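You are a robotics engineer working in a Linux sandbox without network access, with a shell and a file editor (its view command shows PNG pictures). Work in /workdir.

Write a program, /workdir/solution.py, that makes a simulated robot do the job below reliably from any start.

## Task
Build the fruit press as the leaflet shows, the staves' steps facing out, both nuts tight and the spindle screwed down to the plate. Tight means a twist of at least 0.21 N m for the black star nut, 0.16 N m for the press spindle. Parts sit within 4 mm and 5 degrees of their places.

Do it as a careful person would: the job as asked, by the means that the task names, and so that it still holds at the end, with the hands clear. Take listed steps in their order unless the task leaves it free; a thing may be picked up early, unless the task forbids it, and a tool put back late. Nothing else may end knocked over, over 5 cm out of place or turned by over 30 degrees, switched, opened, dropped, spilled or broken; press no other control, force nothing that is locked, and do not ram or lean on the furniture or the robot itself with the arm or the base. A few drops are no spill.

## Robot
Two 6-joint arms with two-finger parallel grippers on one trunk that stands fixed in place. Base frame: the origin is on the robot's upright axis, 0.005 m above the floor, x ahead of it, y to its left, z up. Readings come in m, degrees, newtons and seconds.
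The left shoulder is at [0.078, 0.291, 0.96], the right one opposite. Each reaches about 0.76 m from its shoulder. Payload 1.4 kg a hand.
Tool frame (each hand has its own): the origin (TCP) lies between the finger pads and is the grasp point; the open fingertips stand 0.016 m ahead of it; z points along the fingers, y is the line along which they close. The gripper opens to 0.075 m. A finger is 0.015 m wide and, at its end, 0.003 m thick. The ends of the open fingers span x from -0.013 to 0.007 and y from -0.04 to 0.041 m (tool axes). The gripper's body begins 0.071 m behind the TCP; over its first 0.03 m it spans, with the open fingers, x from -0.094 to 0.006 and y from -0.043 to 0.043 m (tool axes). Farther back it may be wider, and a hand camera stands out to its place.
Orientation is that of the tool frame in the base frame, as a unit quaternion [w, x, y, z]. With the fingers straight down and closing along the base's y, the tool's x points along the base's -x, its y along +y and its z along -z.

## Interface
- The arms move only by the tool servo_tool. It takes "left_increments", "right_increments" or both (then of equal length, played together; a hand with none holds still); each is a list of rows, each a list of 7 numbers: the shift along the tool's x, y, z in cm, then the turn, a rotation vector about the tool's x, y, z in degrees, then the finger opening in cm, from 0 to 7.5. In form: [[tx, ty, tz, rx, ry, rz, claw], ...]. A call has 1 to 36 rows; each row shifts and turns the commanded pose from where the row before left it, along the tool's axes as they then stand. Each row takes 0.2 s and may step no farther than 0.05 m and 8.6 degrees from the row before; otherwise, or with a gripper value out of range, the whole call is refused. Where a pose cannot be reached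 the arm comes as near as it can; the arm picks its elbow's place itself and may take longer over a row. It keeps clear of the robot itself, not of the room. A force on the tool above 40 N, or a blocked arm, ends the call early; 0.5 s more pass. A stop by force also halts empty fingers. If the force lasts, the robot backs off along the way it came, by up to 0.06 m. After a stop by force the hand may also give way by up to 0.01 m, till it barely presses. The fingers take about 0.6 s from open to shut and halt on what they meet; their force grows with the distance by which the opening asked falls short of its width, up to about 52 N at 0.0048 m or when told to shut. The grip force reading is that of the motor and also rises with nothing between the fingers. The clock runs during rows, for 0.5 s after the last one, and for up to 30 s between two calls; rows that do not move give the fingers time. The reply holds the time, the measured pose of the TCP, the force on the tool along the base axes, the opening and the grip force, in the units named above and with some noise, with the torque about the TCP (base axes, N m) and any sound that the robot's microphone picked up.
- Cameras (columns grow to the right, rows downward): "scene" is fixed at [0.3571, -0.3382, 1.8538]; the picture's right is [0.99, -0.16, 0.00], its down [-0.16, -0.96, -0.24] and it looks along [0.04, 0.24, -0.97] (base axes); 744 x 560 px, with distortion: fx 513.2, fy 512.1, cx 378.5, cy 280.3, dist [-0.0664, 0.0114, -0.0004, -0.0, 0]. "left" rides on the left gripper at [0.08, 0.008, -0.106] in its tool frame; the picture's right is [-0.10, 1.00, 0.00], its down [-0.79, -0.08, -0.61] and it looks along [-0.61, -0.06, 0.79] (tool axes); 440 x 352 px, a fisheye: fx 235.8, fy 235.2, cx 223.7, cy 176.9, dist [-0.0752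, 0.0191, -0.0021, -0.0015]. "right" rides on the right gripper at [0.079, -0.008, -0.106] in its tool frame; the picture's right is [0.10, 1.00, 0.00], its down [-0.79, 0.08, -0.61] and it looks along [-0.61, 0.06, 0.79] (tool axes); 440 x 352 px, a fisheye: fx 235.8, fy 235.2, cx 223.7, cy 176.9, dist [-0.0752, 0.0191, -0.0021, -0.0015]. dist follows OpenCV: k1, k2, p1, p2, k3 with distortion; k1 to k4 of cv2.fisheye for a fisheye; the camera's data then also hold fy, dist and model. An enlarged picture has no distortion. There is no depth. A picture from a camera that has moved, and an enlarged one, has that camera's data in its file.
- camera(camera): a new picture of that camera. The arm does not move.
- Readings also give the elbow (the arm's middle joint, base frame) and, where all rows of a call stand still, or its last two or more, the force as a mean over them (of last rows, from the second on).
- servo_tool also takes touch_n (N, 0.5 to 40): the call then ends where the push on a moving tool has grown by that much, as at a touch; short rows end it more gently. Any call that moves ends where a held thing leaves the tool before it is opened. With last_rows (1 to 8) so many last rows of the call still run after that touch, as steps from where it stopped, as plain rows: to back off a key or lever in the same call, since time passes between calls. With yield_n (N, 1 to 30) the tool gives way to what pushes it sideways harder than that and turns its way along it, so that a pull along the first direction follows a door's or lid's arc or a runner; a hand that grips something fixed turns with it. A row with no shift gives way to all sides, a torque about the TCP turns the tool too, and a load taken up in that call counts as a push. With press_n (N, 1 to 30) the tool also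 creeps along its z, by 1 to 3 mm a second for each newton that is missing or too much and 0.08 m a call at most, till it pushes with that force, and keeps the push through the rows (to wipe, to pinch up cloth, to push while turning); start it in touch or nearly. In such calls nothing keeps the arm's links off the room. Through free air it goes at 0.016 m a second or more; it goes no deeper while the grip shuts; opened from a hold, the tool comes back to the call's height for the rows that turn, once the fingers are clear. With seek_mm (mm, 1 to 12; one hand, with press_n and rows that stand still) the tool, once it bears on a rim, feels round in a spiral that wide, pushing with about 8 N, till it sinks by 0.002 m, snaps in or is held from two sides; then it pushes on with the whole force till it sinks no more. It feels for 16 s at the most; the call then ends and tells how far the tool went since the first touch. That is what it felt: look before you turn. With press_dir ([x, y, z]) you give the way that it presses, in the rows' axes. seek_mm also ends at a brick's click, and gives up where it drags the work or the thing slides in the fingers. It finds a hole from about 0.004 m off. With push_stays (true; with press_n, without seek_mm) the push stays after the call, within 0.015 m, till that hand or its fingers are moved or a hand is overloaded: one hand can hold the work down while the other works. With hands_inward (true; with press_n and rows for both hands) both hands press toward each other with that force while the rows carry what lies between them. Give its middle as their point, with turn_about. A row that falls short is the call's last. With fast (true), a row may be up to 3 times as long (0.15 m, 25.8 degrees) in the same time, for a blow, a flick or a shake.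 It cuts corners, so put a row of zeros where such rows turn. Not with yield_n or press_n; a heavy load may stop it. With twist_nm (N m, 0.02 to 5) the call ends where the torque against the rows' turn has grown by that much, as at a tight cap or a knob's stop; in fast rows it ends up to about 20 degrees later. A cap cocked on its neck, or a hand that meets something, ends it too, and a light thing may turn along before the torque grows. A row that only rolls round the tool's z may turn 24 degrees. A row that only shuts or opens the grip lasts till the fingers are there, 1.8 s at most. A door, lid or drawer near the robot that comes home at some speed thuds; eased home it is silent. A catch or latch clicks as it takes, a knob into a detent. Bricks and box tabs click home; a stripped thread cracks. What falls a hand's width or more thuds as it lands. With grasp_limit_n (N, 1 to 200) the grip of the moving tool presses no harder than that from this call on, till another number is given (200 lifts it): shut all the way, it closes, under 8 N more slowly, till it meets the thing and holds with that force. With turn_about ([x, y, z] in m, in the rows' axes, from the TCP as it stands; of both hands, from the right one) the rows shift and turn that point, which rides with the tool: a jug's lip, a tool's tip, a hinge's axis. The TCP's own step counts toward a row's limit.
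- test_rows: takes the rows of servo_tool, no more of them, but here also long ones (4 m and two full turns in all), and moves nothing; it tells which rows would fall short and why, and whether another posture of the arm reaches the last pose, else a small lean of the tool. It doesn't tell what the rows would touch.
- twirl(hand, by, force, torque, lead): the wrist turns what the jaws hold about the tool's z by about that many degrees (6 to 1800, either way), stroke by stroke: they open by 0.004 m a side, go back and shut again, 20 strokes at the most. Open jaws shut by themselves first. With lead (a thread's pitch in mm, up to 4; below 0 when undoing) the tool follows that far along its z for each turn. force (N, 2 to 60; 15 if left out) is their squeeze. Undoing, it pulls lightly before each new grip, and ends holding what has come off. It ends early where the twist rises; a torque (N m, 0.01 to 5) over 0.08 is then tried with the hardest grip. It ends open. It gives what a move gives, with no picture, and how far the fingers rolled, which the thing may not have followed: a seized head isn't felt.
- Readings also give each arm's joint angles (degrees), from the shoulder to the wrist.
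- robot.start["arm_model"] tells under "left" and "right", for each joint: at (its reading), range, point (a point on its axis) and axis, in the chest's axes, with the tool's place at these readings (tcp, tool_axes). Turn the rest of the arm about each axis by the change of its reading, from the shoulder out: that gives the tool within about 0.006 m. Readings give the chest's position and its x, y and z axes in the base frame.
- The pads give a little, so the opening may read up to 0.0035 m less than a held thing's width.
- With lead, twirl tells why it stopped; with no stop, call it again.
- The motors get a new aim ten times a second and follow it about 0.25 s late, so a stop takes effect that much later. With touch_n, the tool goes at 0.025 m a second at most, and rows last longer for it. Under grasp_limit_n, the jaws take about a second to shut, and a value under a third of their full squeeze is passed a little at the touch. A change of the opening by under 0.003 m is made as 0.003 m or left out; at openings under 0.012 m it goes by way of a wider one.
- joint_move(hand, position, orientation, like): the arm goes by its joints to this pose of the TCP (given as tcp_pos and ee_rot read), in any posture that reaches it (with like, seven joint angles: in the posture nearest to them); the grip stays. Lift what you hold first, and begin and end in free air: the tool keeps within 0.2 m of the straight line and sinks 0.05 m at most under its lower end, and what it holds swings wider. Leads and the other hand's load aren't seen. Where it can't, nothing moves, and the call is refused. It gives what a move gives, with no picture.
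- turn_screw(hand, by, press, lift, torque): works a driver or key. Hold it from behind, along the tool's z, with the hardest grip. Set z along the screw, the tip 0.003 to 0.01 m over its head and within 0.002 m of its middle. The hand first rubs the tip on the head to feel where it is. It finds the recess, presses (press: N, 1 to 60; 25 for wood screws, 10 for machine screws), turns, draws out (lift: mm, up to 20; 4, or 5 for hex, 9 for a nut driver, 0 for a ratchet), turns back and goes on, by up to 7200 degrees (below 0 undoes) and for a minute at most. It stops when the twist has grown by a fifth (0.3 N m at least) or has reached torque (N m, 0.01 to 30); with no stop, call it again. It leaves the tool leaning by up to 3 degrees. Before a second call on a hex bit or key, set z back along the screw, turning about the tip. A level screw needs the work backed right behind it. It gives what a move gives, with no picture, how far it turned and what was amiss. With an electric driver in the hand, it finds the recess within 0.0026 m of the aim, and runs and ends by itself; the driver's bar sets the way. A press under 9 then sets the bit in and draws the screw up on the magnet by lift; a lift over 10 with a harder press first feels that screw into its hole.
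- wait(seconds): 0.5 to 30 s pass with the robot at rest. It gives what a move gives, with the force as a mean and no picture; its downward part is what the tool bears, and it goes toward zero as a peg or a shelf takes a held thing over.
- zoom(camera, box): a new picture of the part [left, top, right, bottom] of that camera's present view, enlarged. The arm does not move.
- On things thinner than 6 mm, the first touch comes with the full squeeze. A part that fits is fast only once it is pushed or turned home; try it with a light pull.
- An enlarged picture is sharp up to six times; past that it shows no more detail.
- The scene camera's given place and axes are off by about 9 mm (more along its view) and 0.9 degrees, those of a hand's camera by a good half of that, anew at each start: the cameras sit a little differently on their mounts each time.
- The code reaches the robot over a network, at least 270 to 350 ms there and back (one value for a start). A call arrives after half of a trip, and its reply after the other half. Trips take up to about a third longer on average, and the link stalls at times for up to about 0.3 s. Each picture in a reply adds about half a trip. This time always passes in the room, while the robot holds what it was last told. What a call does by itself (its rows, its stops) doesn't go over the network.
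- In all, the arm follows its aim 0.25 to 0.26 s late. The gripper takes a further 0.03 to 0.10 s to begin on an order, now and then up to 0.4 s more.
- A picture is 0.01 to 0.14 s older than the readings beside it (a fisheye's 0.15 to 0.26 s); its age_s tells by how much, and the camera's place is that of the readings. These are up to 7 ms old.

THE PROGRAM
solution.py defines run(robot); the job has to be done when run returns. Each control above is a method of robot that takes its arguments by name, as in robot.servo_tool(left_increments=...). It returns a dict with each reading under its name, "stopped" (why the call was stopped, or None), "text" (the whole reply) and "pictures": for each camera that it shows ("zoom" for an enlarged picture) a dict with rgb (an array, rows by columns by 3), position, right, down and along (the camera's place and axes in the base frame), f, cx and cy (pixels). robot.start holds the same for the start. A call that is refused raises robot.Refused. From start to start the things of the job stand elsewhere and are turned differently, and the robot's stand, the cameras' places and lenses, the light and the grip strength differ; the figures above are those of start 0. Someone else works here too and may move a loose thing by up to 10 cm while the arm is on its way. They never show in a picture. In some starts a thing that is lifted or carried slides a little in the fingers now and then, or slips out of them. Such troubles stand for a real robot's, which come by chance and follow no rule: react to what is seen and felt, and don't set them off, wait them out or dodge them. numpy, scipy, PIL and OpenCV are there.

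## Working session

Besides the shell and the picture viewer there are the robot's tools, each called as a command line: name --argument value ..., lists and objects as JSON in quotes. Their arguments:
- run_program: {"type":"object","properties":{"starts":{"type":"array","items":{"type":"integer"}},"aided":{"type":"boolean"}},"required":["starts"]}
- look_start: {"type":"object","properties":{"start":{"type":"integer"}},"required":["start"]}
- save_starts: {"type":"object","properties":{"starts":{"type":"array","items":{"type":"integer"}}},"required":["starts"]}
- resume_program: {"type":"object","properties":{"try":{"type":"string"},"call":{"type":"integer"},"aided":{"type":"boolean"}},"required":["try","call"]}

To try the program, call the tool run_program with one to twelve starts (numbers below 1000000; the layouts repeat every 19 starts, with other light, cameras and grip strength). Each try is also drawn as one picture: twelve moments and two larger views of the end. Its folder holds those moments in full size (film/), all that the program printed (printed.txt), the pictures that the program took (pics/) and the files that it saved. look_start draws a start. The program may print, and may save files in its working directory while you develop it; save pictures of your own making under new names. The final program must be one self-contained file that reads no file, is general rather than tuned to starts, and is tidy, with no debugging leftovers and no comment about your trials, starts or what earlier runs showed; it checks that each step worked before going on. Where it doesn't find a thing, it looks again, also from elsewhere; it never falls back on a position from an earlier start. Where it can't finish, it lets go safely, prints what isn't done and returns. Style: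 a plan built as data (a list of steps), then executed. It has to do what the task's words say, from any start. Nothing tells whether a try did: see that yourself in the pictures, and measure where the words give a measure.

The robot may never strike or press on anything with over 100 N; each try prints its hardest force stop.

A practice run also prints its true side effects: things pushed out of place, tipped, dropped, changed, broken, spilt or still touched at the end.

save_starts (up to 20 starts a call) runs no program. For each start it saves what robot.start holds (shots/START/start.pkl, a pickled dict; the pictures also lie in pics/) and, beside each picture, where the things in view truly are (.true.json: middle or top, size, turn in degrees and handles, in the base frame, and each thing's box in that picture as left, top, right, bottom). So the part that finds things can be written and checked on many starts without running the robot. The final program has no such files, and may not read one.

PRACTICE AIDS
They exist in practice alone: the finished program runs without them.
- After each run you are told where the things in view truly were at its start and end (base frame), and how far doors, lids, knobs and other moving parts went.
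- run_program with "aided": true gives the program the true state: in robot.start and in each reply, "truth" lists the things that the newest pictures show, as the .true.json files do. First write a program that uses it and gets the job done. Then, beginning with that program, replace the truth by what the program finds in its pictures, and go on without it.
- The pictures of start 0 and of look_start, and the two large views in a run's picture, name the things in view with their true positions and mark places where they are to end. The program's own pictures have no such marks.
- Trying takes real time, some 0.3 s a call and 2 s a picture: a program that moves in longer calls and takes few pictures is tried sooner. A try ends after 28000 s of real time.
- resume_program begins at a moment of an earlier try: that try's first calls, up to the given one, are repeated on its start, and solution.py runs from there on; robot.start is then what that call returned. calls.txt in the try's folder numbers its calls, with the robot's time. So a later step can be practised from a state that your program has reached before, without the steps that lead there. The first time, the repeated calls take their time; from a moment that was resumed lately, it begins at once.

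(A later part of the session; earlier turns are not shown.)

run_program --starts '[1000,1001,1002,1003,1004,1005,1006,1007,1008,1009,1010,1011]'

```text
start 1000: the program ran to its end; ended at 3415 s after 1416 calls; force stops 0; side effects: none; picture: runs/036_start1000/film.png
truly, at the start (base frame, m): fruit press base middle [0.484, -0.481, 0.85], turned -127.0 degrees; white juice cup middle [0.278, -0.446, 0.764], turned -123.0 degrees; oak stave middle [0.598, -0.326, 0.794], turned 136.0 degrees; oak stave middle [0.65, -0.242, 0.794], turned 5.0 degrees; oak stave middle [0.439, -0.295, 0.794], turned -140.0 degrees; oak stave middle [0.331, -0.376, 0.794], turned 176.0 degrees; oak stave middle [0.686, -0.514, 0.794], turned -121.0 degrees; oak stave middle [0.406, -0.211, 0.794], turned 146.0 degrees; oak stave middle [0.555, -0.046, 0.794], turned -97.0 degrees; oak stave middle [0.373, -0.236, 0.794], turned -44.0 degrees; wide black hoop middle [0.84, -0.338, 0.755], turned -93.0 degrees; narrow steel hoop middle [0.35, -0.732, 0.755], turned 69.0 degrees; oak pressing plate middle [0.263, -0.569, 0.795], turned -123.0 degrees; red crossbar middle [0.147, -0.561, 0.758], turned -133.0 degrees; black star nut middle [0.361, -0.288, 0.755], turned 153.0 degrees; black star nut middle [0.475, -0.141, 0.755], turned 106.0 degrees
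truly, at the end (base frame, m): fruit press base middle [0.448, -0.488, 0.85], turned -122.0 degrees; white juice cup middle [0.374, -0.442, 0.78], turned 142.0 degrees; oak stave middle [0.443, -0.553, 0.856], turned 149.0 degrees; oak stave middle [0.46, -0.447, 0.856], turned 13.0 degrees; oak stave middle [0.424, -0.473, 0.856], turned 58.0 degrees; oak stave middle [0.505, -0.454, 0.856], turned -32.0 degrees; oak stave middle [0.487, -0.561, 0.856], turned -167.0 degrees; oak stave middle [0.416, -0.517, 0.856], turned 103.0 degrees; oak stave middle [0.523, -0.534, 0.856], turned -122.0 degrees; oak stave middle [0.531, -0.49, 0.856], turned -76.0 degrees; wide black hoop middle [0.84, -0.338, 0.755], turned -93.0 degrees; narrow steel hoop middle [0.35, -0.732, 0.755], turned 69.0 degrees; oak pressing plate middle [0.545, -0.184, 0.819], turned 129.0 degrees; red crossbar middle [0.147, -0.561, 0.758], turned -133.0 degrees; black star nut middle [0.361, -0.288, 0.755], turned 153.0 degrees; black star nut middle [0.475, -0.141, 0.755], turned 106.0 degrees
Setback with the cup under the spout: stopped in row 9 (right hand): the held thing left the tool; the commanded pose is now the measured one
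Setback with the black hoop round the staves' feet: stopped in row 8 (right hand): the held thing left the tool; the commanded pose is now the measured one
Setback with the black hoop round the staves' feet: no hand can bring the black hoop to its place
Setback with the black hoop round the staves' feet: no hand can bring the black hoop to its place
Setback with the black hoop round the staves' feet: no hand can bring the black hoop to its place
Not done: the black hoop round the staves' feet; the steel hoop on the staves' steps; the plate in the basket; the crossbar on the posts; the first nut on its thread; the first nut tight; the second nut on its thread; the second nut tight; the spindle in its thread; the spindle tight on the plate

start 1001: the program ran to its end; ended at 2674 s after 1566 calls; force stops 1, the hardest at 40 N; side effects: none; picture: runs/036_start1001/film.png
truly, at the start (base frame, m): fruit press base middle [0.511, 0.307, 0.844], turned -73.0 degrees; white juice cup middle [0.424, 0.533, 0.757], turned 9.0 degrees; oak stave middle [0.259, 0.394, 0.788], turned 105.0 degrees; oak stave middle [0.383, 0.644, 0.788], turned -128.0 degrees; oak stave middle [0.28, 0.702, 0.788], turned -77.0 degrees; oak stave middle [0.515, 0.486, 0.788], turned 129.0 degrees; oak stave middle [0.609, 0.53, 0.788], turned -21.0 degrees; oak stave middle [0.327, 0.264, 0.788], turned -34.0 degrees; oak stave middle [0.246, 0.516, 0.788], turned 137.0 degrees; oak stave middle [0.219, 0.626, 0.788], turned 51.0 degrees; wide black hoop middle [0.514, 0.7, 0.748], turned -176.0 degrees; narrow steel hoop middle [0.602, 0.025, 0.748], turned -100.0 degrees; oak pressing plate middle [0.425, 0.059, 0.788], turned -103.0 degrees; red crossbar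 middle [0.324, -0.006, 0.751], turned -79.0 degrees; black star nut middle [0.266, 0.272, 0.748], turned 139.0 degrees; black star nut middle [0.307, 0.183, 0.748], turned -31.0 degrees
truly, at the end (base frame, m): fruit press base middle [0.511, 0.306, 0.844], turned -73.0 degrees; white juice cup middle [0.429, 0.283, 0.773], turned -62.0 degrees; oak stave middle [0.488, 0.343, 0.85], turned 62.0 degrees; oak stave middle [0.483, 0.298, 0.85], turned 107.0 degrees; oak stave middle [0.556, 0.259, 0.85], turned -164.0 degrees; oak stave middle [0.512, 0.264, 0.85], turned 151.0 degrees; oak stave middle [0.523, 0.371, 0.85], turned 17.0 degrees; oak stave middle [0.596, 0.332, 0.85], turned -73.0 degrees; oak stave middle [0.567, 0.366, 0.85], turned -29.0 degrees; oak stave middle [0.591, 0.288, 0.85], turned -117.0 degrees; wide black hoop middle [0.538, 0.315, 0.826], turned -163.0 degrees; narrow steel hoop middle [0.538, 0.315, 0.883], turned -164.0 degrees; oak pressing plate middle [0.54, 0.314, 0.866], turned -132.0 degrees; red crossbar middle [0.54, 0.315, 0.931], turned 107.0 degrees; black star nut middle [0.569, 0.217, 0.944], turned 47.0 degrees; black star nut middle [0.51, 0.413, 0.944], turned 74.0 degrees
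Setback with the first nut tight: stopped in row 4 (left hand): the force on the tool passed its limit at 40 N (the readings are from after the stop); the commanded pose is now the measured one
The press is built.

start 1002: the program ran to its end; ended at 3182 s after 1836 calls; force stops 0; side effects: none; picture: runs/036_start1002/film.png
truly, at the start (base frame, m): fruit press base middle [0.618, -0.067, 0.836], turned -89.0 degrees; white juice cup middle [0.451, -0.161, 0.75], turned 172.0 degrees; oak stave middle [0.546, 0.226, 0.78], turned -84.0 degrees; oak stave middle [0.404, 0.364, 0.78], turned -154.0 degrees; oak stave middle [0.431, -0.012, 0.78], turned -171.0 degrees; oak stave middle [0.387, 0.284, 0.78], turned -3.0 degrees; oak stave middle [0.541, 0.394, 0.78], turned 71.0 degrees; oak stave middle [0.49, 0.236, 0.788], turned -89.0 degrees; oak stave middle [0.548, 0.343, 0.78], turned 135.0 degrees; oak stave middle [0.461, 0.03, 0.78], turned -155.0 degrees; wide black hoop middle [0.675, 0.185, 0.741], turned -87.0 degrees; narrow steel hoop middle [0.673, -0.311, 0.741], turned 108.0 degrees; oak pressing plate middle [0.508, -0.28, 0.781], turned -95.0 degrees; red crossbar middle [0.395, -0.451, 0.744], turned 77.0 degrees; black star nut middle [0.385, 0.072, 0.741], turned 152.0 degrees; black star nut middle [0.411, -0.076, 0.741], turned -110.0 degrees
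truly, at the end (base frame, m): fruit press base middle [0.618, -0.067, 0.836], turned -89.0 degrees; white juice cup middle [0.534, -0.067, 0.766], turned 85.0 degrees; oak stave middle [0.69, -0.107, 0.842], turned -133.0 degrees; oak stave middle [0.649, -0.125, 0.842], turned -179.0 degrees; oak stave middle [0.608, -0.108, 0.842], turned 137.0 degrees; oak stave middle [0.689, -0.024, 0.842], turned -44.0 degrees; oak stave middle [0.59, -0.067, 0.842], turned 90.0 degrees; oak stave middle [0.647, -0.008, 0.842], turned 0.0 degrees; oak stave middle [0.606, -0.025, 0.842], turned 45.0 degrees; oak stave middle [0.706, -0.066, 0.842], turned -89.0 degrees; wide black hoop middle [0.647, -0.067, 0.819], turned 1.0 degrees; narrow steel hoop middle [0.648, -0.068, 0.876], turned -179.0 degrees; oak pressing plate middle [0.648, -0.067, 0.859], turned -97.0 degrees; red crossbar middle [0.648, -0.067, 0.924], turned 90.0 degrees; black star nut middle [0.649, -0.169, 0.937], turned 101.0 degrees; black star nut middle [0.646, 0.035, 0.937], turned -104.0 degrees
The press is built.

start 1003: the program ran to its end; ended at 667 s after 346 calls; force stops 0; side effects: none; picture: runs/036_start1003/film.png
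truly, at the start (base frame, m): fruit press base middle [0.678, -0.088, 0.849], turned -79.0 degrees; white juice cup middle [0.503, -0.191, 0.762], turned -165.0 degrees; oak stave middle [0.427, 0.194, 0.793], turned -49.0 degrees; oak stave middle [0.458, 0.071, 0.793], turned 8.0 degrees; oak stave middle [0.536, 0.343, 0.793], turned 96.0 degrees; oak stave middle [0.497, -0.1, 0.793], turned -148.0 degrees; oak stave middle [0.437, 0.337, 0.793], turned 158.0 degrees; oak stave middle [0.61, 0.092, 0.793], turned 137.0 degrees; oak stave middle [0.499, 0.029, 0.793], turned 32.0 degrees; oak stave middle [0.43, 0.113, 0.793], turned -92.0 degrees; wide black hoop middle [0.722, 0.19, 0.753], turned -82.0 degrees; narrow steel hoop middle [0.755, -0.332, 0.753], turned 15.0 degrees; oak pressing plate middle [0.587, -0.299, 0.793], turned -85.0 degrees; red crossbar middle [0.5, -0.424, 0.756], turned -93.0 degrees; black star nut middle [0.504, -0.03, 0.753], turned -13.0 degrees; black star nut middle [0.43, 0.009, 0.753], turned 166.0 degrees
truly, at the end (base frame, m): fruit press base middle [0.609, -0.104, 0.849], turned -79.0 degrees; white juice cup middle [0.494, -0.13, 0.778], turned -142.0 degrees; oak stave middle [0.427, 0.194, 0.793], turned -49.0 degrees; oak stave middle [0.458, 0.071, 0.793], turned 8.0 degrees; oak stave middle [0.536, 0.343, 0.793], turned 96.0 degrees; oak stave middle [0.481, -0.262, 0.793], turned 136.0 degrees; oak stave middle [0.437, 0.337, 0.793], turned 158.0 degrees; oak stave middle [0.61, 0.092, 0.793], turned 137.0 degrees; oak stave middle [0.499, 0.029, 0.793], turned 32.0 degrees; oak stave middle [0.43, 0.113, 0.793], turned -92.0 degrees; wide black hoop middle [0.722, 0.19, 0.753], turned -82.0 degrees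; narrow steel hoop middle [0.755, -0.332, 0.753], turned 15.0 degrees; oak pressing plate middle [0.587, -0.299, 0.793], turned -85.0 degrees; red crossbar middle [0.5, -0.424, 0.756], turned -93.0 degrees; black star nut middle [0.589, -0.647, 0.753], turned -90.0 degrees; black star nut middle [0.43, 0.009, 0.753], turned 166.0 degrees
Setback with stave 1 in its pocket, step outward: stopped in row 9 (right hand): the held thing left the tool; the commanded pose is now the measured one
Setback with stave 1 in its pocket, step outward: the cup is not where it was expected
Setback with the cup under the spout: no hand can bring the cup to its place
Setback with the cup under the spout: no hand can bring the cup to its place
Setback with the cup under the spout: no hand can bring the cup to its place
Not done: the cup under the spout; stave 1 in its pocket, step outward; stave 2 in its pocket, step outward; stave 3 in its pocket, step outward; stave 4 in its pocket, step outward; stave 5 in its pocket, step outward; stave 6 in its pocket, step outward; stave 7 in its pocket, step outward; stave 8 in its pocket, step outward; the black hoop round the staves' feet; the steel hoop on the staves' steps; the plate in the basket; the crossbar on the posts; the first nut on its thread; the first nut tight; the second nut on its thread; the second nut tight; the spindle in its thread; the spindle tight on the plate

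start 1004: the program ran to its end; ended at 3505 s after 2101 calls; force stops 0; side effects: none; picture: runs/036_start1004/film.png
truly, at the start (base frame, m): fruit press base middle [0.657, -0.192, 0.85], turned -100.0 degrees; white juice cup middle [0.428, -0.231, 0.763], turned -137.0 degrees; oak stave middle [0.682, 0.039, 0.794], turned -118.0 degrees; oak stave middle [0.561, 0.291, 0.794], turned 86.0 degrees; oak stave middle [0.503, -0.098, 0.794], turned -109.0 degrees; oak stave middle [0.464, 0.142, 0.794], turned -79.0 degrees; oak stave middle [0.64, 0.179, 0.794], turned 130.0 degrees; oak stave middle [0.467, 0.22, 0.794], turned -171.0 degrees; oak stave middle [0.662, 0.234, 0.794], turned -130.0 degrees; oak stave middle [0.431, 0.019, 0.794], turned -118.0 degrees; wide black hoop middle [0.771, 0.176, 0.754], turned -97.0 degrees; narrow steel hoop middle [0.687, -0.484, 0.754], turned 121.0 degrees; oak pressing plate middle [0.518, -0.377, 0.794], turned -96.0 degrees; red crossbar middle [0.416, -0.408, 0.757], turned 82.0 degrees; black star nut middle [0.505, -0.034, 0.754], turned 104.0 degrees; black star nut middle [0.419, -0.059, 0.754], turned 93.0 degrees
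truly, at the end (base frame, m): fruit press base middle [0.627, -0.203, 0.85], turned -97.0 degrees; white juice cup middle [0.542, -0.192, 0.779], turned -163.0 degrees; oak stave middle [0.714, -0.214, 0.856], turned -97.0 degrees; oak stave middle [0.62, -0.161, 0.856], turned 38.0 degrees; oak stave middle [0.611, -0.243, 0.856], turned 129.0 degrees; oak stave middle [0.702, -0.17, 0.856], turned -53.0 degrees; oak stave middle [0.663, -0.149, 0.856], turned -7.0 degrees; oak stave middle [0.598, -0.199, 0.856], turned 84.0 degrees; oak stave middle [0.692, -0.252, 0.856], turned -141.0 degrees; oak stave middle [0.65, -0.264, 0.856], turned 174.0 degrees; wide black hoop middle [0.657, -0.205, 0.832], turned 173.0 degrees; narrow steel hoop middle [0.655, -0.206, 0.889], turned 173.0 degrees; oak pressing plate middle [0.656, -0.205, 0.872], turned -110.0 degrees; red crossbar middle [0.656, -0.207, 0.937], turned 83.0 degrees; black star nut middle [0.645, -0.308, 0.95], turned 87.0 degrees; black star nut middle [0.668, -0.105, 0.95], turned 63.0 degrees
The press is built.

start 1005: the program ran to its end; ended at 4594 s after 2434 calls; force stops 0; side effects: none; picture: runs/036_start1005/film.png
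truly, at the start (base frame, m): fruit press base middle [0.665, -0.133, 0.851], turned -101.0 degrees; white juice cup middle [0.452, -0.225, 0.764], turned 95.0 degrees; oak stave middle [0.499, 0.294, 0.795], turned -129.0 degrees; oak stave middle [0.446, 0.177, 0.795], turned -36.0 degrees; oak stave middle [0.454, 0.061, 0.795], turned 98.0 degrees; oak stave middle [0.491, -0.017, 0.795], turned -57.0 degrees; oak stave middle [0.595, 0.081, 0.795], turned -120.0 degrees; oak stave middle [0.647, 0.26, 0.795], turned -22.0 degrees; oak stave middle [0.837, 0.04, 0.795], turned 119.0 degrees; oak stave middle [0.542, 0.346, 0.795], turned 166.0 degrees; wide black hoop middle [0.7, 0.118, 0.755], turned -93.0 degrees; narrow steel hoop middle [0.696, -0.477, 0.755], turned -65.0 degrees; oak pressing plate middle [0.513, -0.337, 0.795], turned -90.0 degrees; red crossbar middle [0.423, -0.52, 0.758], turned -94.0 degrees; black star nut middle [0.485, -0.082, 0.755], turned -61.0 degrees; black star nut middle [0.431, -0.136, 0.755], turned -176.0 degrees
truly, at the end (base frame, m): fruit press base middle [0.634, -0.141, 0.851], turned -96.0 degrees; white juice cup middle [0.551, -0.13, 0.78], turned 128.0 degrees; oak stave middle [0.658, -0.202, 0.857], turned 174.0 degrees; oak stave middle [0.71, -0.108, 0.857], turned -52.0 degrees; oak stave middle [0.671, -0.086, 0.857], turned -6.0 degrees; oak stave middle [0.723, -0.151, 0.857], turned -98.0 degrees; oak stave middle [0.7, -0.189, 0.857], turned -142.0 degrees; oak stave middle [0.628, -0.098, 0.857], turned 38.0 degrees; oak stave middle [0.606, -0.137, 0.857], turned 84.0 degrees; oak stave middle [0.619, -0.181, 0.857], turned 129.0 degrees; wide black hoop middle [0.664, -0.143, 0.833], turned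 -6.0 degrees; narrow steel hoop middle [0.664, -0.143, 0.89], turned -7.0 degrees; oak pressing plate middle [0.664, -0.145, 0.873], turned 75.0 degrees; red crossbar middle [0.664, -0.144, 0.938], turned -97.0 degrees; black star nut middle [0.653, -0.245, 0.951], turned -69.0 degrees; black star nut middle [0.675, -0.043, 0.951], turned 173.0 degrees
Setback with stave 8 in its pocket, step outward: stopped in row 8 (right hand): the held thing left the tool; the commanded pose is now the measured one
Setback with stave 8 in its pocket, step outward: the stave is not where it was expected
Setback with stave 8 in its pocket, step outward: the stave is not where it was expected
Setback with stave 8 in its pocket, step outward: the stave is not where it was expected
Setback with stave 8 in its pocket, step outward: the fingers did not close properly on the stave
Setback with stave 8 in its pocket, step outward: stopped in row 10 (left hand): the held thing left the tool; the commanded pose is now the measured one
The press is built.

start 1006: the program ran to its end; ended at 1657 s after 874 calls; force stops 0; side effects: none; picture: runs/036_start1006/film.png
truly, at the start (base frame, m): fruit press base middle [0.592, -0.103, 0.85], turned -94.0 degrees; white juice cup middle [0.401, -0.173, 0.763], turned -116.0 degrees; oak stave middle [0.398, 0.057, 0.794], turned -25.0 degrees; oak stave middle [0.408, 0.195, 0.794], turned 139.0 degrees; oak stave middle [0.444, -0.018, 0.794], turned 89.0 degrees; oak stave middle [0.54, 0.345, 0.794], turned 175.0 degrees; oak stave middle [0.602, 0.316, 0.794], turned 157.0 degrees; oak stave middle [0.751, -0.012, 0.794], turned -57.0 degrees; oak stave middle [0.558, 0.412, 0.794], turned 52.0 degrees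; oak stave middle [0.435, 0.255, 0.794], turned 4.0 degrees; wide black hoop middle [0.668, 0.178, 0.754], turned 76.0 degrees; narrow steel hoop middle [0.664, -0.385, 0.754], turned -107.0 degrees; oak pressing plate middle [0.494, -0.294, 0.794], turned -95.0 degrees; red crossbar middle [0.382, -0.364, 0.757], turned -93.0 degrees; black star nut middle [0.397, -0.005, 0.754], turned 125.0 degrees; black star nut middle [0.437, -0.074, 0.754], turned 173.0 degrees
truly, at the end (base frame, m): fruit press base middle [0.592, -0.103, 0.85], turned -94.0 degrees; white juice cup middle [0.506, -0.097, 0.779], turned 164.0 degrees; oak stave middle [0.666, -0.066, 0.856], turned -47.0 degrees; oak stave middle [0.564, -0.1, 0.856], turned 86.0 degrees; oak stave middle [0.626, -0.046, 0.856], turned -4.0 degrees; oak stave middle [0.578, -0.143, 0.856], turned 131.0 degrees; oak stave middle [0.66, -0.148, 0.856], turned -139.0 degrees; oak stave middle [0.729, 0.101, 0.753], turned -44.0 degrees; oak stave middle [0.68, -0.109, 0.856], turned -95.0 degrees; oak stave middle [0.584, -0.06, 0.856], turned 40.0 degrees; wide black hoop middle [0.668, 0.178, 0.754], turned 76.0 degrees; narrow steel hoop middle [0.664, -0.385, 0.754], turned -107.0 degrees; oak pressing plate middle [0.505, 0.25, 0.818], turned 142.0 degrees; red crossbar middle [0.382, -0.364, 0.757], turned -93.0 degrees; black star nut middle [0.397, -0.005, 0.754], turned 125.0 degrees; black star nut middle [0.437, -0.074, 0.754], turned 173.0 degrees
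Setback with stave 3 in its pocket, step outward: the stave is not where it was expected
Setback with stave 8 in its pocket, step outward: the stave is not where it was expected
Setback with stave 8 in its pocket, step outward: no hand can bring the stave to its place
Setback with stave 8 in its pocket, step outward: no hand can bring the stave to its place
Setback with stave 8 in its pocket, step outward: no hand can bring the stave to its place
Not done: stave 8 in its pocket, step outward; the black hoop round the staves' feet; the steel hoop on the staves' steps; the plate in the basket; the crossbar on the posts; the first nut on its thread; the first nut tight; the second nut on its thread; the second nut tight; the spindle in its thread; the spindle tight on the plate

start 1007: the program ran to its end; ended at 3104 s after 1778 calls; force stops 0; side effects: none; picture: runs/036_start1007/film.png
truly, at the start (base frame, m): fruit press base middle [0.561, -0.039, 0.838], turned -84.0 degrees; white juice cup middle [0.406, -0.288, 0.752], turned 168.0 degrees; oak stave middle [0.403, 0.362, 0.782], turned 146.0 degrees; oak stave middle [0.39, 0.087, 0.782], turned 12.0 degrees; oak stave middle [0.331, 0.073, 0.782], turned -130.0 degrees; oak stave middle [0.322, 0.203, 0.782], turned 155.0 degrees; oak stave middle [0.534, 0.353, 0.782], turned -41.0 degrees; oak stave middle [0.493, 0.198, 0.782], turned 101.0 degrees; oak stave middle [0.403, 0.036, 0.782], turned -81.0 degrees; oak stave middle [0.317, 0.252, 0.782], turned 161.0 degrees; wide black hoop middle [0.594, 0.218, 0.743], turned -90.0 degrees; narrow steel hoop middle [0.665, -0.31, 0.743], turned -81.0 degrees; oak pressing plate middle [0.509, -0.286, 0.783], turned 98.0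 degrees; red crossbar middle [0.592, -0.483, 0.746], turned 177.0 degrees; black star nut middle [0.381, -0.16, 0.743], turned -113.0 degrees; black star nut middle [0.374, -0.089, 0.743], turned 11.0 degrees
truly, at the end (base frame, m): fruit press base middle [0.561, -0.039, 0.838], turned -84.0 degrees; white juice cup middle [0.477, -0.048, 0.768], turned 102.0 degrees; oak stave middle [0.533, -0.043, 0.844], turned 96.0 degrees; oak stave middle [0.546, 0.001, 0.844], turned 51.0 degrees; oak stave middle [0.554, -0.081, 0.844], turned 141.0 degrees; oak stave middle [0.636, -0.073, 0.844], turned -130.0 degrees; oak stave middle [0.585, 0.022, 0.844], turned 6.0 degrees; oak stave middle [0.597, -0.094, 0.844], turned -176.0 degrees; oak stave middle [0.628, 0.009, 0.844], turned -38.0 degrees; oak stave middle [0.649, -0.029, 0.844], turned -84.0 degrees; wide black hoop middle [0.59, -0.036, 0.821], turned -174.0 degrees; narrow steel hoop middle [0.59, -0.037, 0.878], turned 6.0 degrees; oak pressing plate middle [0.591, -0.036, 0.861], turned 93.0 degrees; red crossbar middle [0.591, -0.036, 0.926], turned -84.0 degrees; black star nut middle [0.58, 0.065, 0.939], turned -91.0 degrees; black star nut middle [0.601, -0.137, 0.939], turned -78.0 degrees
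Setback with the spindle in its thread: stopped in row 6 (right hand): the held thing left the tool; the commanded pose is now the measured one
The press is built.

start 1008: the program ran to its end; ended at 3050 s after 1755 calls; force stops 0; side effects: none; picture: runs/036_start1008/film.png
truly, at the start (base frame, m): fruit press base middle [0.547, -0.051, 0.847], turned -85.0 degrees; white juice cup middle [0.368, -0.086, 0.761], turned -85.0 degrees; oak stave middle [0.688, 0.298, 0.791], turned -6.0 degrees; oak stave middle [0.345, 0.388, 0.791], turned -171.0 degrees; oak stave middle [0.531, 0.34, 0.791], turned 165.0 degrees; oak stave middle [0.342, 0.354, 0.791], turned -172.0 degrees; oak stave middle [0.286, 0.285, 0.791], turned 18.0 degrees; oak stave middle [0.403, 0.364, 0.791], turned -62.0 degrees; oak stave middle [0.308, 0.18, 0.791], turned 85.0 degrees; oak stave middle [0.469, 0.132, 0.791], turned -31.0 degrees; wide black hoop middle [0.598, 0.181, 0.752], turned 3.0 degrees; narrow steel hoop middle [0.628, -0.299, 0.752], turned -85.0 degrees; oak pressing plate middle [0.416, -0.284, 0.792], turned -97.0 degrees; red crossbar middle [0.321, -0.271, 0.755], turned -86.0 degrees; black star nut middle [0.382, 0.054, 0.752], turned 78.0 degrees; black star nut middle [0.381, -0.004, 0.752], turned -92.0 degrees
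truly, at the end (base frame, m): fruit press base middle [0.547, -0.052, 0.847], turned -85.0 degrees; white juice cup middle [0.463, -0.06, 0.777], turned -170.0 degrees; oak stave middle [0.635, -0.043, 0.853], turned -84.0 degrees; oak stave middle [0.583, -0.108, 0.853], turned -175.0 degrees; oak stave middle [0.519, -0.054, 0.853], turned 95.0 degrees; oak stave middle [0.54, -0.094, 0.853], turned 140.0 degrees; oak stave middle [0.532, -0.011, 0.853], turned 50.0 degrees; oak stave middle [0.622, -0.087, 0.853], turned -129.0 degrees; oak stave middle [0.572, 0.009, 0.853], turned 5.0 degrees; oak stave middle [0.614, -0.004, 0.853], turned -40.0 degrees; wide black hoop middle [0.577, -0.051, 0.83], turned 5.0 degrees; narrow steel hoop middle [0.577, -0.05, 0.887], turned -175.0 degrees; oak pressing plate middle [0.578, -0.051, 0.87], turned -85.0 degrees; red crossbar middle [0.577, -0.049, 0.935], turned -85.0 degrees; black star nut middle [0.586, -0.151, 0.948], turned 12.0 degrees; black star nut middle [0.568, 0.053, 0.948], turned -108.0 degrees
The press is built.

start 1009: the program ran to its end; ended at 2911 s after 1760 calls; force stops 0; side effects: none; picture: runs/036_start1009/film.png
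truly, at the start (base frame, m): fruit press base middle [0.55, -0.05, 0.84], turned -89.0 degrees; white juice cup middle [0.368, -0.147, 0.754], turned -88.0 degrees; oak stave middle [0.692, 0.303, 0.784], turned -55.0 degrees; oak stave middle [0.421, 0.394, 0.784], turned 66.0 degrees; oak stave middle [0.3, 0.137, 0.784], turned 97.0 degrees; oak stave middle [0.295, 0.227, 0.784], turned 7.0 degrees; oak stave middle [0.459, 0.222, 0.784], turned 85.0 degrees; oak stave middle [0.286, 0.338, 0.784], turned 143.0 degrees; oak stave middle [0.361, 0.072, 0.784], turned -157.0 degrees; oak stave middle [0.518, 0.117, 0.784], turned -17.0 degrees; wide black hoop middle [0.553, 0.242, 0.745], turned -84.0 degrees; narrow steel hoop middle [0.653, -0.303, 0.745], turned -83.0 degrees; oak pressing plate middle [0.496, -0.276, 0.785], turned -111.0 degrees; red crossbar middle [0.36, -0.318, 0.748], turned -87.0 degrees; black star nut middle [0.323, 0.019, 0.745], turned 136.0 degrees; black star nut middle [0.356, -0.034, 0.745], turned 20.0 degrees
truly, at the end (base frame, m): fruit press base middle [0.55, -0.05, 0.84], turned -89.0 degrees; white juice cup middle [0.466, -0.053, 0.77], turned -173.0 degrees; oak stave middle [0.622, -0.091, 0.846], turned -135.0 degrees; oak stave middle [0.579, 0.009, 0.846], turned 2.0 degrees; oak stave middle [0.522, -0.051, 0.846], turned 92.0 degrees; oak stave middle [0.621, -0.007, 0.846], turned -44.0 degrees; oak stave middle [0.538, -0.01, 0.846], turned 47.0 degrees; oak stave middle [0.582, -0.108, 0.846], turned -179.0 degrees; oak stave middle [0.54, -0.092, 0.846], turned 136.0 degrees; oak stave middle [0.639, -0.048, 0.846], turned -89.0 degrees; wide black hoop middle [0.581, -0.049, 0.823], turned 1.0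 degrees; narrow steel hoop middle [0.581, -0.05, 0.88], turned 1.0 degrees; oak pressing plate middle [0.581, -0.05, 0.863], turned -118.0 degrees; red crossbar middle [0.581, -0.05, 0.928], turned -89.0 degrees; black star nut middle [0.582, -0.152, 0.941], turned 45.0 degrees; black star nut middle [0.578, 0.052, 0.941], turned 16.0 degrees
The press is built.

start 1010: the program ran to its end; ended at 3566 s after 2082 calls; force stops 0; side effects: none; picture: runs/036_start1010/film.png
truly, at the start (base frame, m): fruit press base middle [0.636, -0.203, 0.853], turned -98.0 degrees; white juice cup middle [0.393, -0.272, 0.767], turned 26.0 degrees; oak stave middle [0.413, -0.008, 0.797], turned -43.0 degrees; oak stave middle [0.61, 0.222, 0.797], turned 168.0 degrees; oak stave middle [0.411, 0.109, 0.797], turned -120.0 degrees; oak stave middle [0.451, 0.231, 0.797], turned -90.0 degrees; oak stave middle [0.569, 0.124, 0.797], turned 128.0 degrees; oak stave middle [0.395, 0.053, 0.797], turned -161.0 degrees; oak stave middle [0.547, 0.218, 0.797], turned 82.0 degrees; oak stave middle [0.559, 0.022, 0.797], turned 103.0 degrees; wide black hoop middle [0.675, 0.065, 0.758], turned -88.0 degrees; narrow steel hoop middle [0.66, -0.552, 0.758], turned -173.0 degrees; oak pressing plate middle [0.497, -0.416, 0.798], turned -85.0 degrees; red crossbar middle [0.397, -0.508, 0.761], turned -92.0 degrees; black star nut middle [0.446, -0.065, 0.758], turned -52.0 degrees; black star nut middle [0.414, -0.145, 0.758], turned 116.0 degrees
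truly, at the end (base frame, m): fruit press base middle [0.637, -0.203, 0.853], turned -99.0 degrees; white juice cup middle [0.553, -0.189, 0.783], turned -60.0 degrees; oak stave middle [0.714, -0.172, 0.859], turned -54.0 degrees; oak stave middle [0.632, -0.16, 0.859], turned 36.0 degrees; oak stave middle [0.725, -0.216, 0.859], turned -99.0 degrees; oak stave middle [0.619, -0.241, 0.859], turned 126.0 degrees; oak stave middle [0.701, -0.254, 0.859], turned -144.0 degrees; oak stave middle [0.657, -0.265, 0.859], turned 171.0 degrees; oak stave middle [0.675, -0.15, 0.859], turned -9.0 degrees; oak stave middle [0.609, -0.198, 0.859], turned 81.0 degrees; wide black hoop middle [0.667, -0.207, 0.836], turned -9.0 degrees; narrow steel hoop middle [0.666, -0.207, 0.893], turned 171.0 degrees; oak pressing plate middle [0.666, -0.207, 0.876], turned -92.0 degrees; red crossbar middle [0.666, -0.206, 0.941], turned -99.0 degrees; black star nut middle [0.651, -0.308, 0.954], turned -90.0 degrees; black star nut middle [0.681, -0.106, 0.954], turned 166.0 degrees
The press is built.

start 1011: the program ran to its end; ended at 3223 s after 1810 calls; force stops 0; side effects: none; picture: runs/036_start1011/film.png
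truly, at the start (base frame, m): fruit press base middle [0.564, -0.092, 0.845], turned -95.0 degrees; white juice cup middle [0.367, -0.203, 0.758], turned 69.0 degrees; oak stave middle [0.452, 0.278, 0.797], turned 85.0 degrees; oak stave middle [0.554, 0.28, 0.789], turned 77.0 degrees; oak stave middle [0.385, 0.168, 0.789], turned -147.0 degrees; oak stave middle [0.376, 0.289, 0.789], turned 121.0 degrees; oak stave middle [0.387, 0.223, 0.789], turned 28.0 degrees; oak stave middle [0.587, 0.354, 0.789], turned -89.0 degrees; oak stave middle [0.422, 0.366, 0.789], turned -166.0 degrees; oak stave middle [0.357, 0.009, 0.789], turned -35.0 degrees; wide black hoop middle [0.628, 0.147, 0.749], turned -1.0 degrees; narrow steel hoop middle [0.722, -0.429, 0.749], turned 76.0 degrees; oak pressing plate middle [0.439, -0.323, 0.789], turned -93.0 degrees; red crossbar middle [0.337, -0.376, 0.752], turned 89.0 degrees; black star nut middle [0.407, 0.057, 0.749], turned 51.0 degrees; black star nut middle [0.38, -0.094, 0.749], turned 51.0 degrees
truly, at the end (base frame, m): fruit press base middle [0.564, -0.092, 0.845], turned -95.0 degrees; white juice cup middle [0.48, -0.083, 0.774], turned 75.0 degrees; oak stave middle [0.557, -0.05, 0.851], turned 39.0 degrees; oak stave middle [0.652, -0.1, 0.851], turned -95.0 degrees; oak stave middle [0.549, -0.132, 0.851], turned 130.0 degrees; oak stave middle [0.536, -0.088, 0.851], turned 85.0 degrees; oak stave middle [0.599, -0.036, 0.851], turned -7.0 degrees; oak stave middle [0.63, -0.14, 0.851], turned -140.0 degrees; oak stave middle [0.588, -0.153, 0.851], turned 175.0 degrees; oak stave middle [0.638, -0.057, 0.851], turned -51.0 degrees; wide black hoop middle [0.592, -0.095, 0.827], turned -5.0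 degrees; narrow steel hoop middle [0.595, -0.094, 0.884], turned 175.0 degrees; oak pressing plate middle [0.594, -0.094, 0.867], turned -85.0 degrees; red crossbar middle [0.594, -0.094, 0.932], turned 84.0 degrees; black star nut middle [0.584, -0.196, 0.945], turned 10.0 degrees; black star nut middle [0.603, 0.007, 0.945], turned 19.0 degrees
Setback with the spindle in its thread: the spindle is not where it was expected
The press is built.
```

View /workdir/runs/036_start1000/film.png

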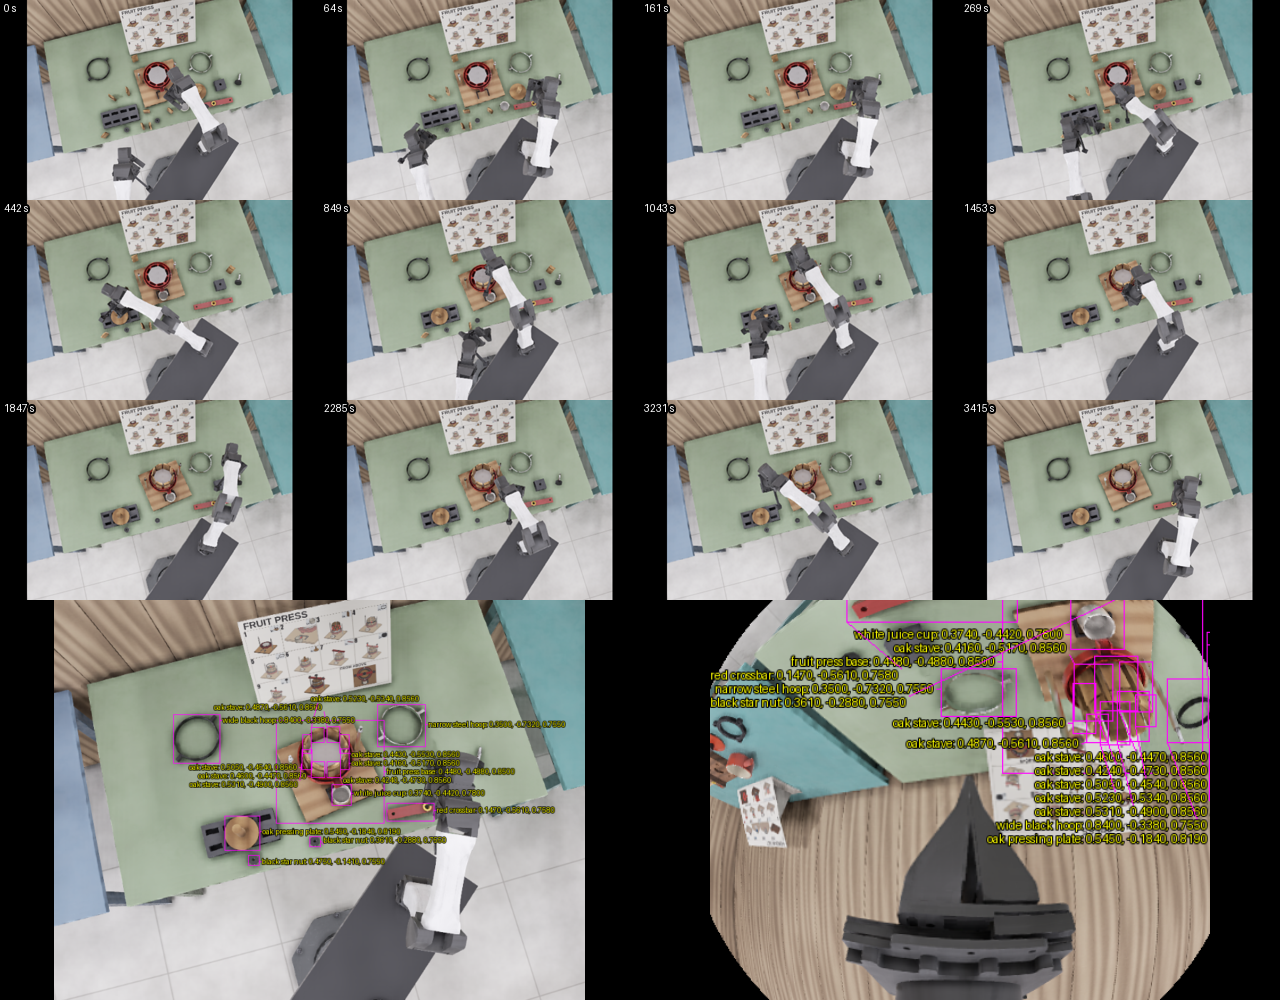

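```bash
cd /workdir; cat src/k_reach.py; ls runs/036_start1000; cat tr lr; cat dev/cfg.json
```

```text
# ---------------------------------------------------------------- parts that the hands can't get at

RAKE_GRASPS = [4, 7, 10, 12, len(PLATE.grasps) // 2 + 4, len(PLATE.grasps) // 2 + 8]


def pull_base(world, shift, crowd):
    """Clear the way, pinch the spout and pull the base a little, with no more force than it takes."""
    base = world.base
    parts = [thing for kind in world.steps for thing in world.loose(kind)]
    others = [thing for thing in world.things if thing not in (base, *parts) and thing.kind is not CUP]
    costs = true_costs(world, BASE, base.T, rough_costs(world, BASE, base.T[None])[0], 0.005, [*LIFT, pose(shift)], others)
    if costs.min() == np.inf:
        return
    k, number = np.unravel_index((costs - np.tile(LEANS, 2)).argmin(), costs.shape)
    arm = world.arms[k]
    q = arm.solve([UPRIGHT, *LIFT, pose(shift)] @ base.T @ BASE.grasps[number])
    for thing in sorted(parts, key=lambda thing: world.reach(thing.centre())):
        if thing in crowd or clearance(arm, q, [thing], 0.045).min() < 0.004:
            set_aside(world, thing, [apply(base.T, -0.1 * Y) + shift])
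    world.make_way(world.other(arm))
    reach_for(world, arm, base, number)
    opening, goal = arm.opening, shifted(arm.tool.T, shift)
    arm.grip(0)
    for force in range(2, 25, 3):
        rest = (goal - arm.tool.T)[:3, 3] @ unit(shift)
        LOG("  pull", force, rest / MM, arm.width / MM, arm.miss(goal, (0, 0, 0)) / np.repeat([MM, DEG], 3))  # DEV
        if rest < 0.004 or not grasps_that_fit(arm, BASE).any():
            break
        path = arm.toward(np.array([shifted(goal, -back * unit(shift)) for back in np.linspace(rest, 0.001, 12)]))
        arm.follow(path, False, np.array([arm.strain(force * unit(shift), (0, 0, 0), q) for q in path]))
    base.put(shifted(base.T, (shift + (arm.tool.T - goal)[:3, 3]) * (1, 1, 0)), world.level)
    arm.relax()
    arm.grip(opening)
    arm.lift()
    see(world, [arm.eye, world.eye], base, 6, 5)


def drag(world, thing, plan):
    """Lower the shut fingers or the held plate behind a part, and draw it over the table."""
    arm, before = plan.arm, thing.centre()
    world.make_way(world.other(arm))
    arm.grip(0)
    world.move(arm, arm.solve(shifted(plan.start, 0.04 * Z)))
    see(world, [arm.eye, world.eye], thing)
    start = shifted(plan.start, thing.centre() - before)
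    arm.settle(shifted(start, 0.025 * Z), tolerance((1.5, 1.5, 4), 5), plan.hook, 5)
    arm.glide(start, 0.004)
    arm.settle(start, tolerance((4, 4, 1.5), 6), plan.hook, 3)
    end = shifted(start, plan.slack + plan.shift)
    arm.glide(shifted(end, -0.005 * Z), 0.003, learn=False)
    thing.put(shifted(thing.T, plan.shift), world.level)
    arm.glide(shifted(end, -0.8 * plan.slack), 0.003, learn=False)
    arm.lift()
    see(world, [arm.eye, world.eye], thing, 9, 15)


def drag_near(world, thing, arms, limit):
    """Drag a part, while there is a way that costs less than `limit`; gives whether it can then be picked up."""
    for _ in range(4):
        plan = plan_drag(world, thing, slides(world, thing), arms, arms[0].held and arms[0].held.local)
        if plan is None or plan.cost > limit:
            return False
        drag(world, thing, plan)
        if pick_costs(world, thing).min() < np.inf:
            return True
    return False


def rake_near(world, thing):
    """Draw a far part near with the plate, held by its stem; gives whether there was a way to try."""
    options = slides(world, thing)
    plans = [(plan_drag(world, thing, options, world.arms, inv(PLATE.grasps[number])), number) for number in RAKE_GRASPS]
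    for plan, number in sorted(filter(first, plans), key=lambda option: option[0].cost + PLATE.costs[option[1]] / 5):
        bias = np.full((2, len(PLATE.grasps)), np.inf)
        bias[world.arms.index(plan.arm), number + len(LEANS) * np.arange(len(ROUND))] = 0
        goals = shifted(plan.start, 0.04 * Z) @ inv(PLATE.grasps[number]) @ yawed(np.array(ROUND) * DEG)
        if plan_carry(world, world.loose(PLATE), goals, [], bias.ravel()):
            take(world, PLATE, goals, [], bias.ravel())
            drag_near(world, thing, [plan.arm], np.inf)
            put_down(world, plan.arm, shun=[thing.centre()])
            return True
    return False


def free_part(world, thing, plan_for):
    """Drag a part nearer if it can't be picked up; move what else keeps `plan_for` from finding a carry."""
    near, before = pick_costs(world, thing).min() < np.inf, thing.centre()
    for other in [other for kind in world.steps for other in world.loose(kind) if other is not thing]:
        if (near or pick_costs(world, thing, without=[other]).min() < 6) and pick_costs(world, other).min() < np.inf:
            world.things.remove(other)
            carry = plan_for([thing])
            world.things.append(other)
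            if carry:
                return set_aside(world, other, [before, carry.to[:3, 3]])
    if drag_near(world, thing, world.arms, 6) or (thing.kind is not PLATE and world.loose(PLATE) and rake_near(world, thing)):
        return None
    drag_near(world, thing, world.arms, np.inf)
    if norm(thing.centre() - before) < 0.01:
        raise Hopeless(f"no hand can bring the {thing.kind.name} to its place")
calls.txt
film
film.png
pics
printed.txt
solution.py
#!/bin/bash
for d in runs/$1_*; do echo "== ${d#*start} $(grep CHECKPOINT $d/log.txt | tail -1 | cut -d' ' -f5-)"; grep "TROUBLE\|suspect\|searched\|built\|Not done\|REFUSED\|Traceback\|INJECT\|!!" $d/log.txt | grep -v "!!.*left the tool\|None .*stops so far" | sed "s/np.int64//g; s/np.float64//g; s/  */ /g; s/ in its pocket, step outward//; s/; the commanded pose is now the measured one//g; s/\['run:[0-9]*', //; s/'//g" | awk '/searched/{n++; s=$0; next} {if(n) print "   " n "x" s; n=0; print} END{if(n) print "   " n "x" s}' | cut -c1-${2:-170} | head -${3:-14}; done
#!/bin/bash
# lr dir from to [exclusions]
awk -v a=$2 -v b=$3 '{n=substr($1,2)+0} n>=a&&n<=b' runs/$1/log.txt | grep -v "cand\|nudge\|None .*stops so far${4:+\\|$4}" | sed 's/np.int64//g; s/np.float64//g; s/  */ /g; s/\[ /[/g; s/\(\.[0-9][0-9]\)[0-9]*/\1/g; s/^\[\([0-9]*\) [0-9]*\]/\1/' | cut -c1-150 | awk '/^[0-9]* fit /{f=$0; sub(/.*fit/,"",f); n++; next} {print $0 (n?" |" n "x" f:""); n=0}'
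{"short":false,"full":[],"drop":{}}
```

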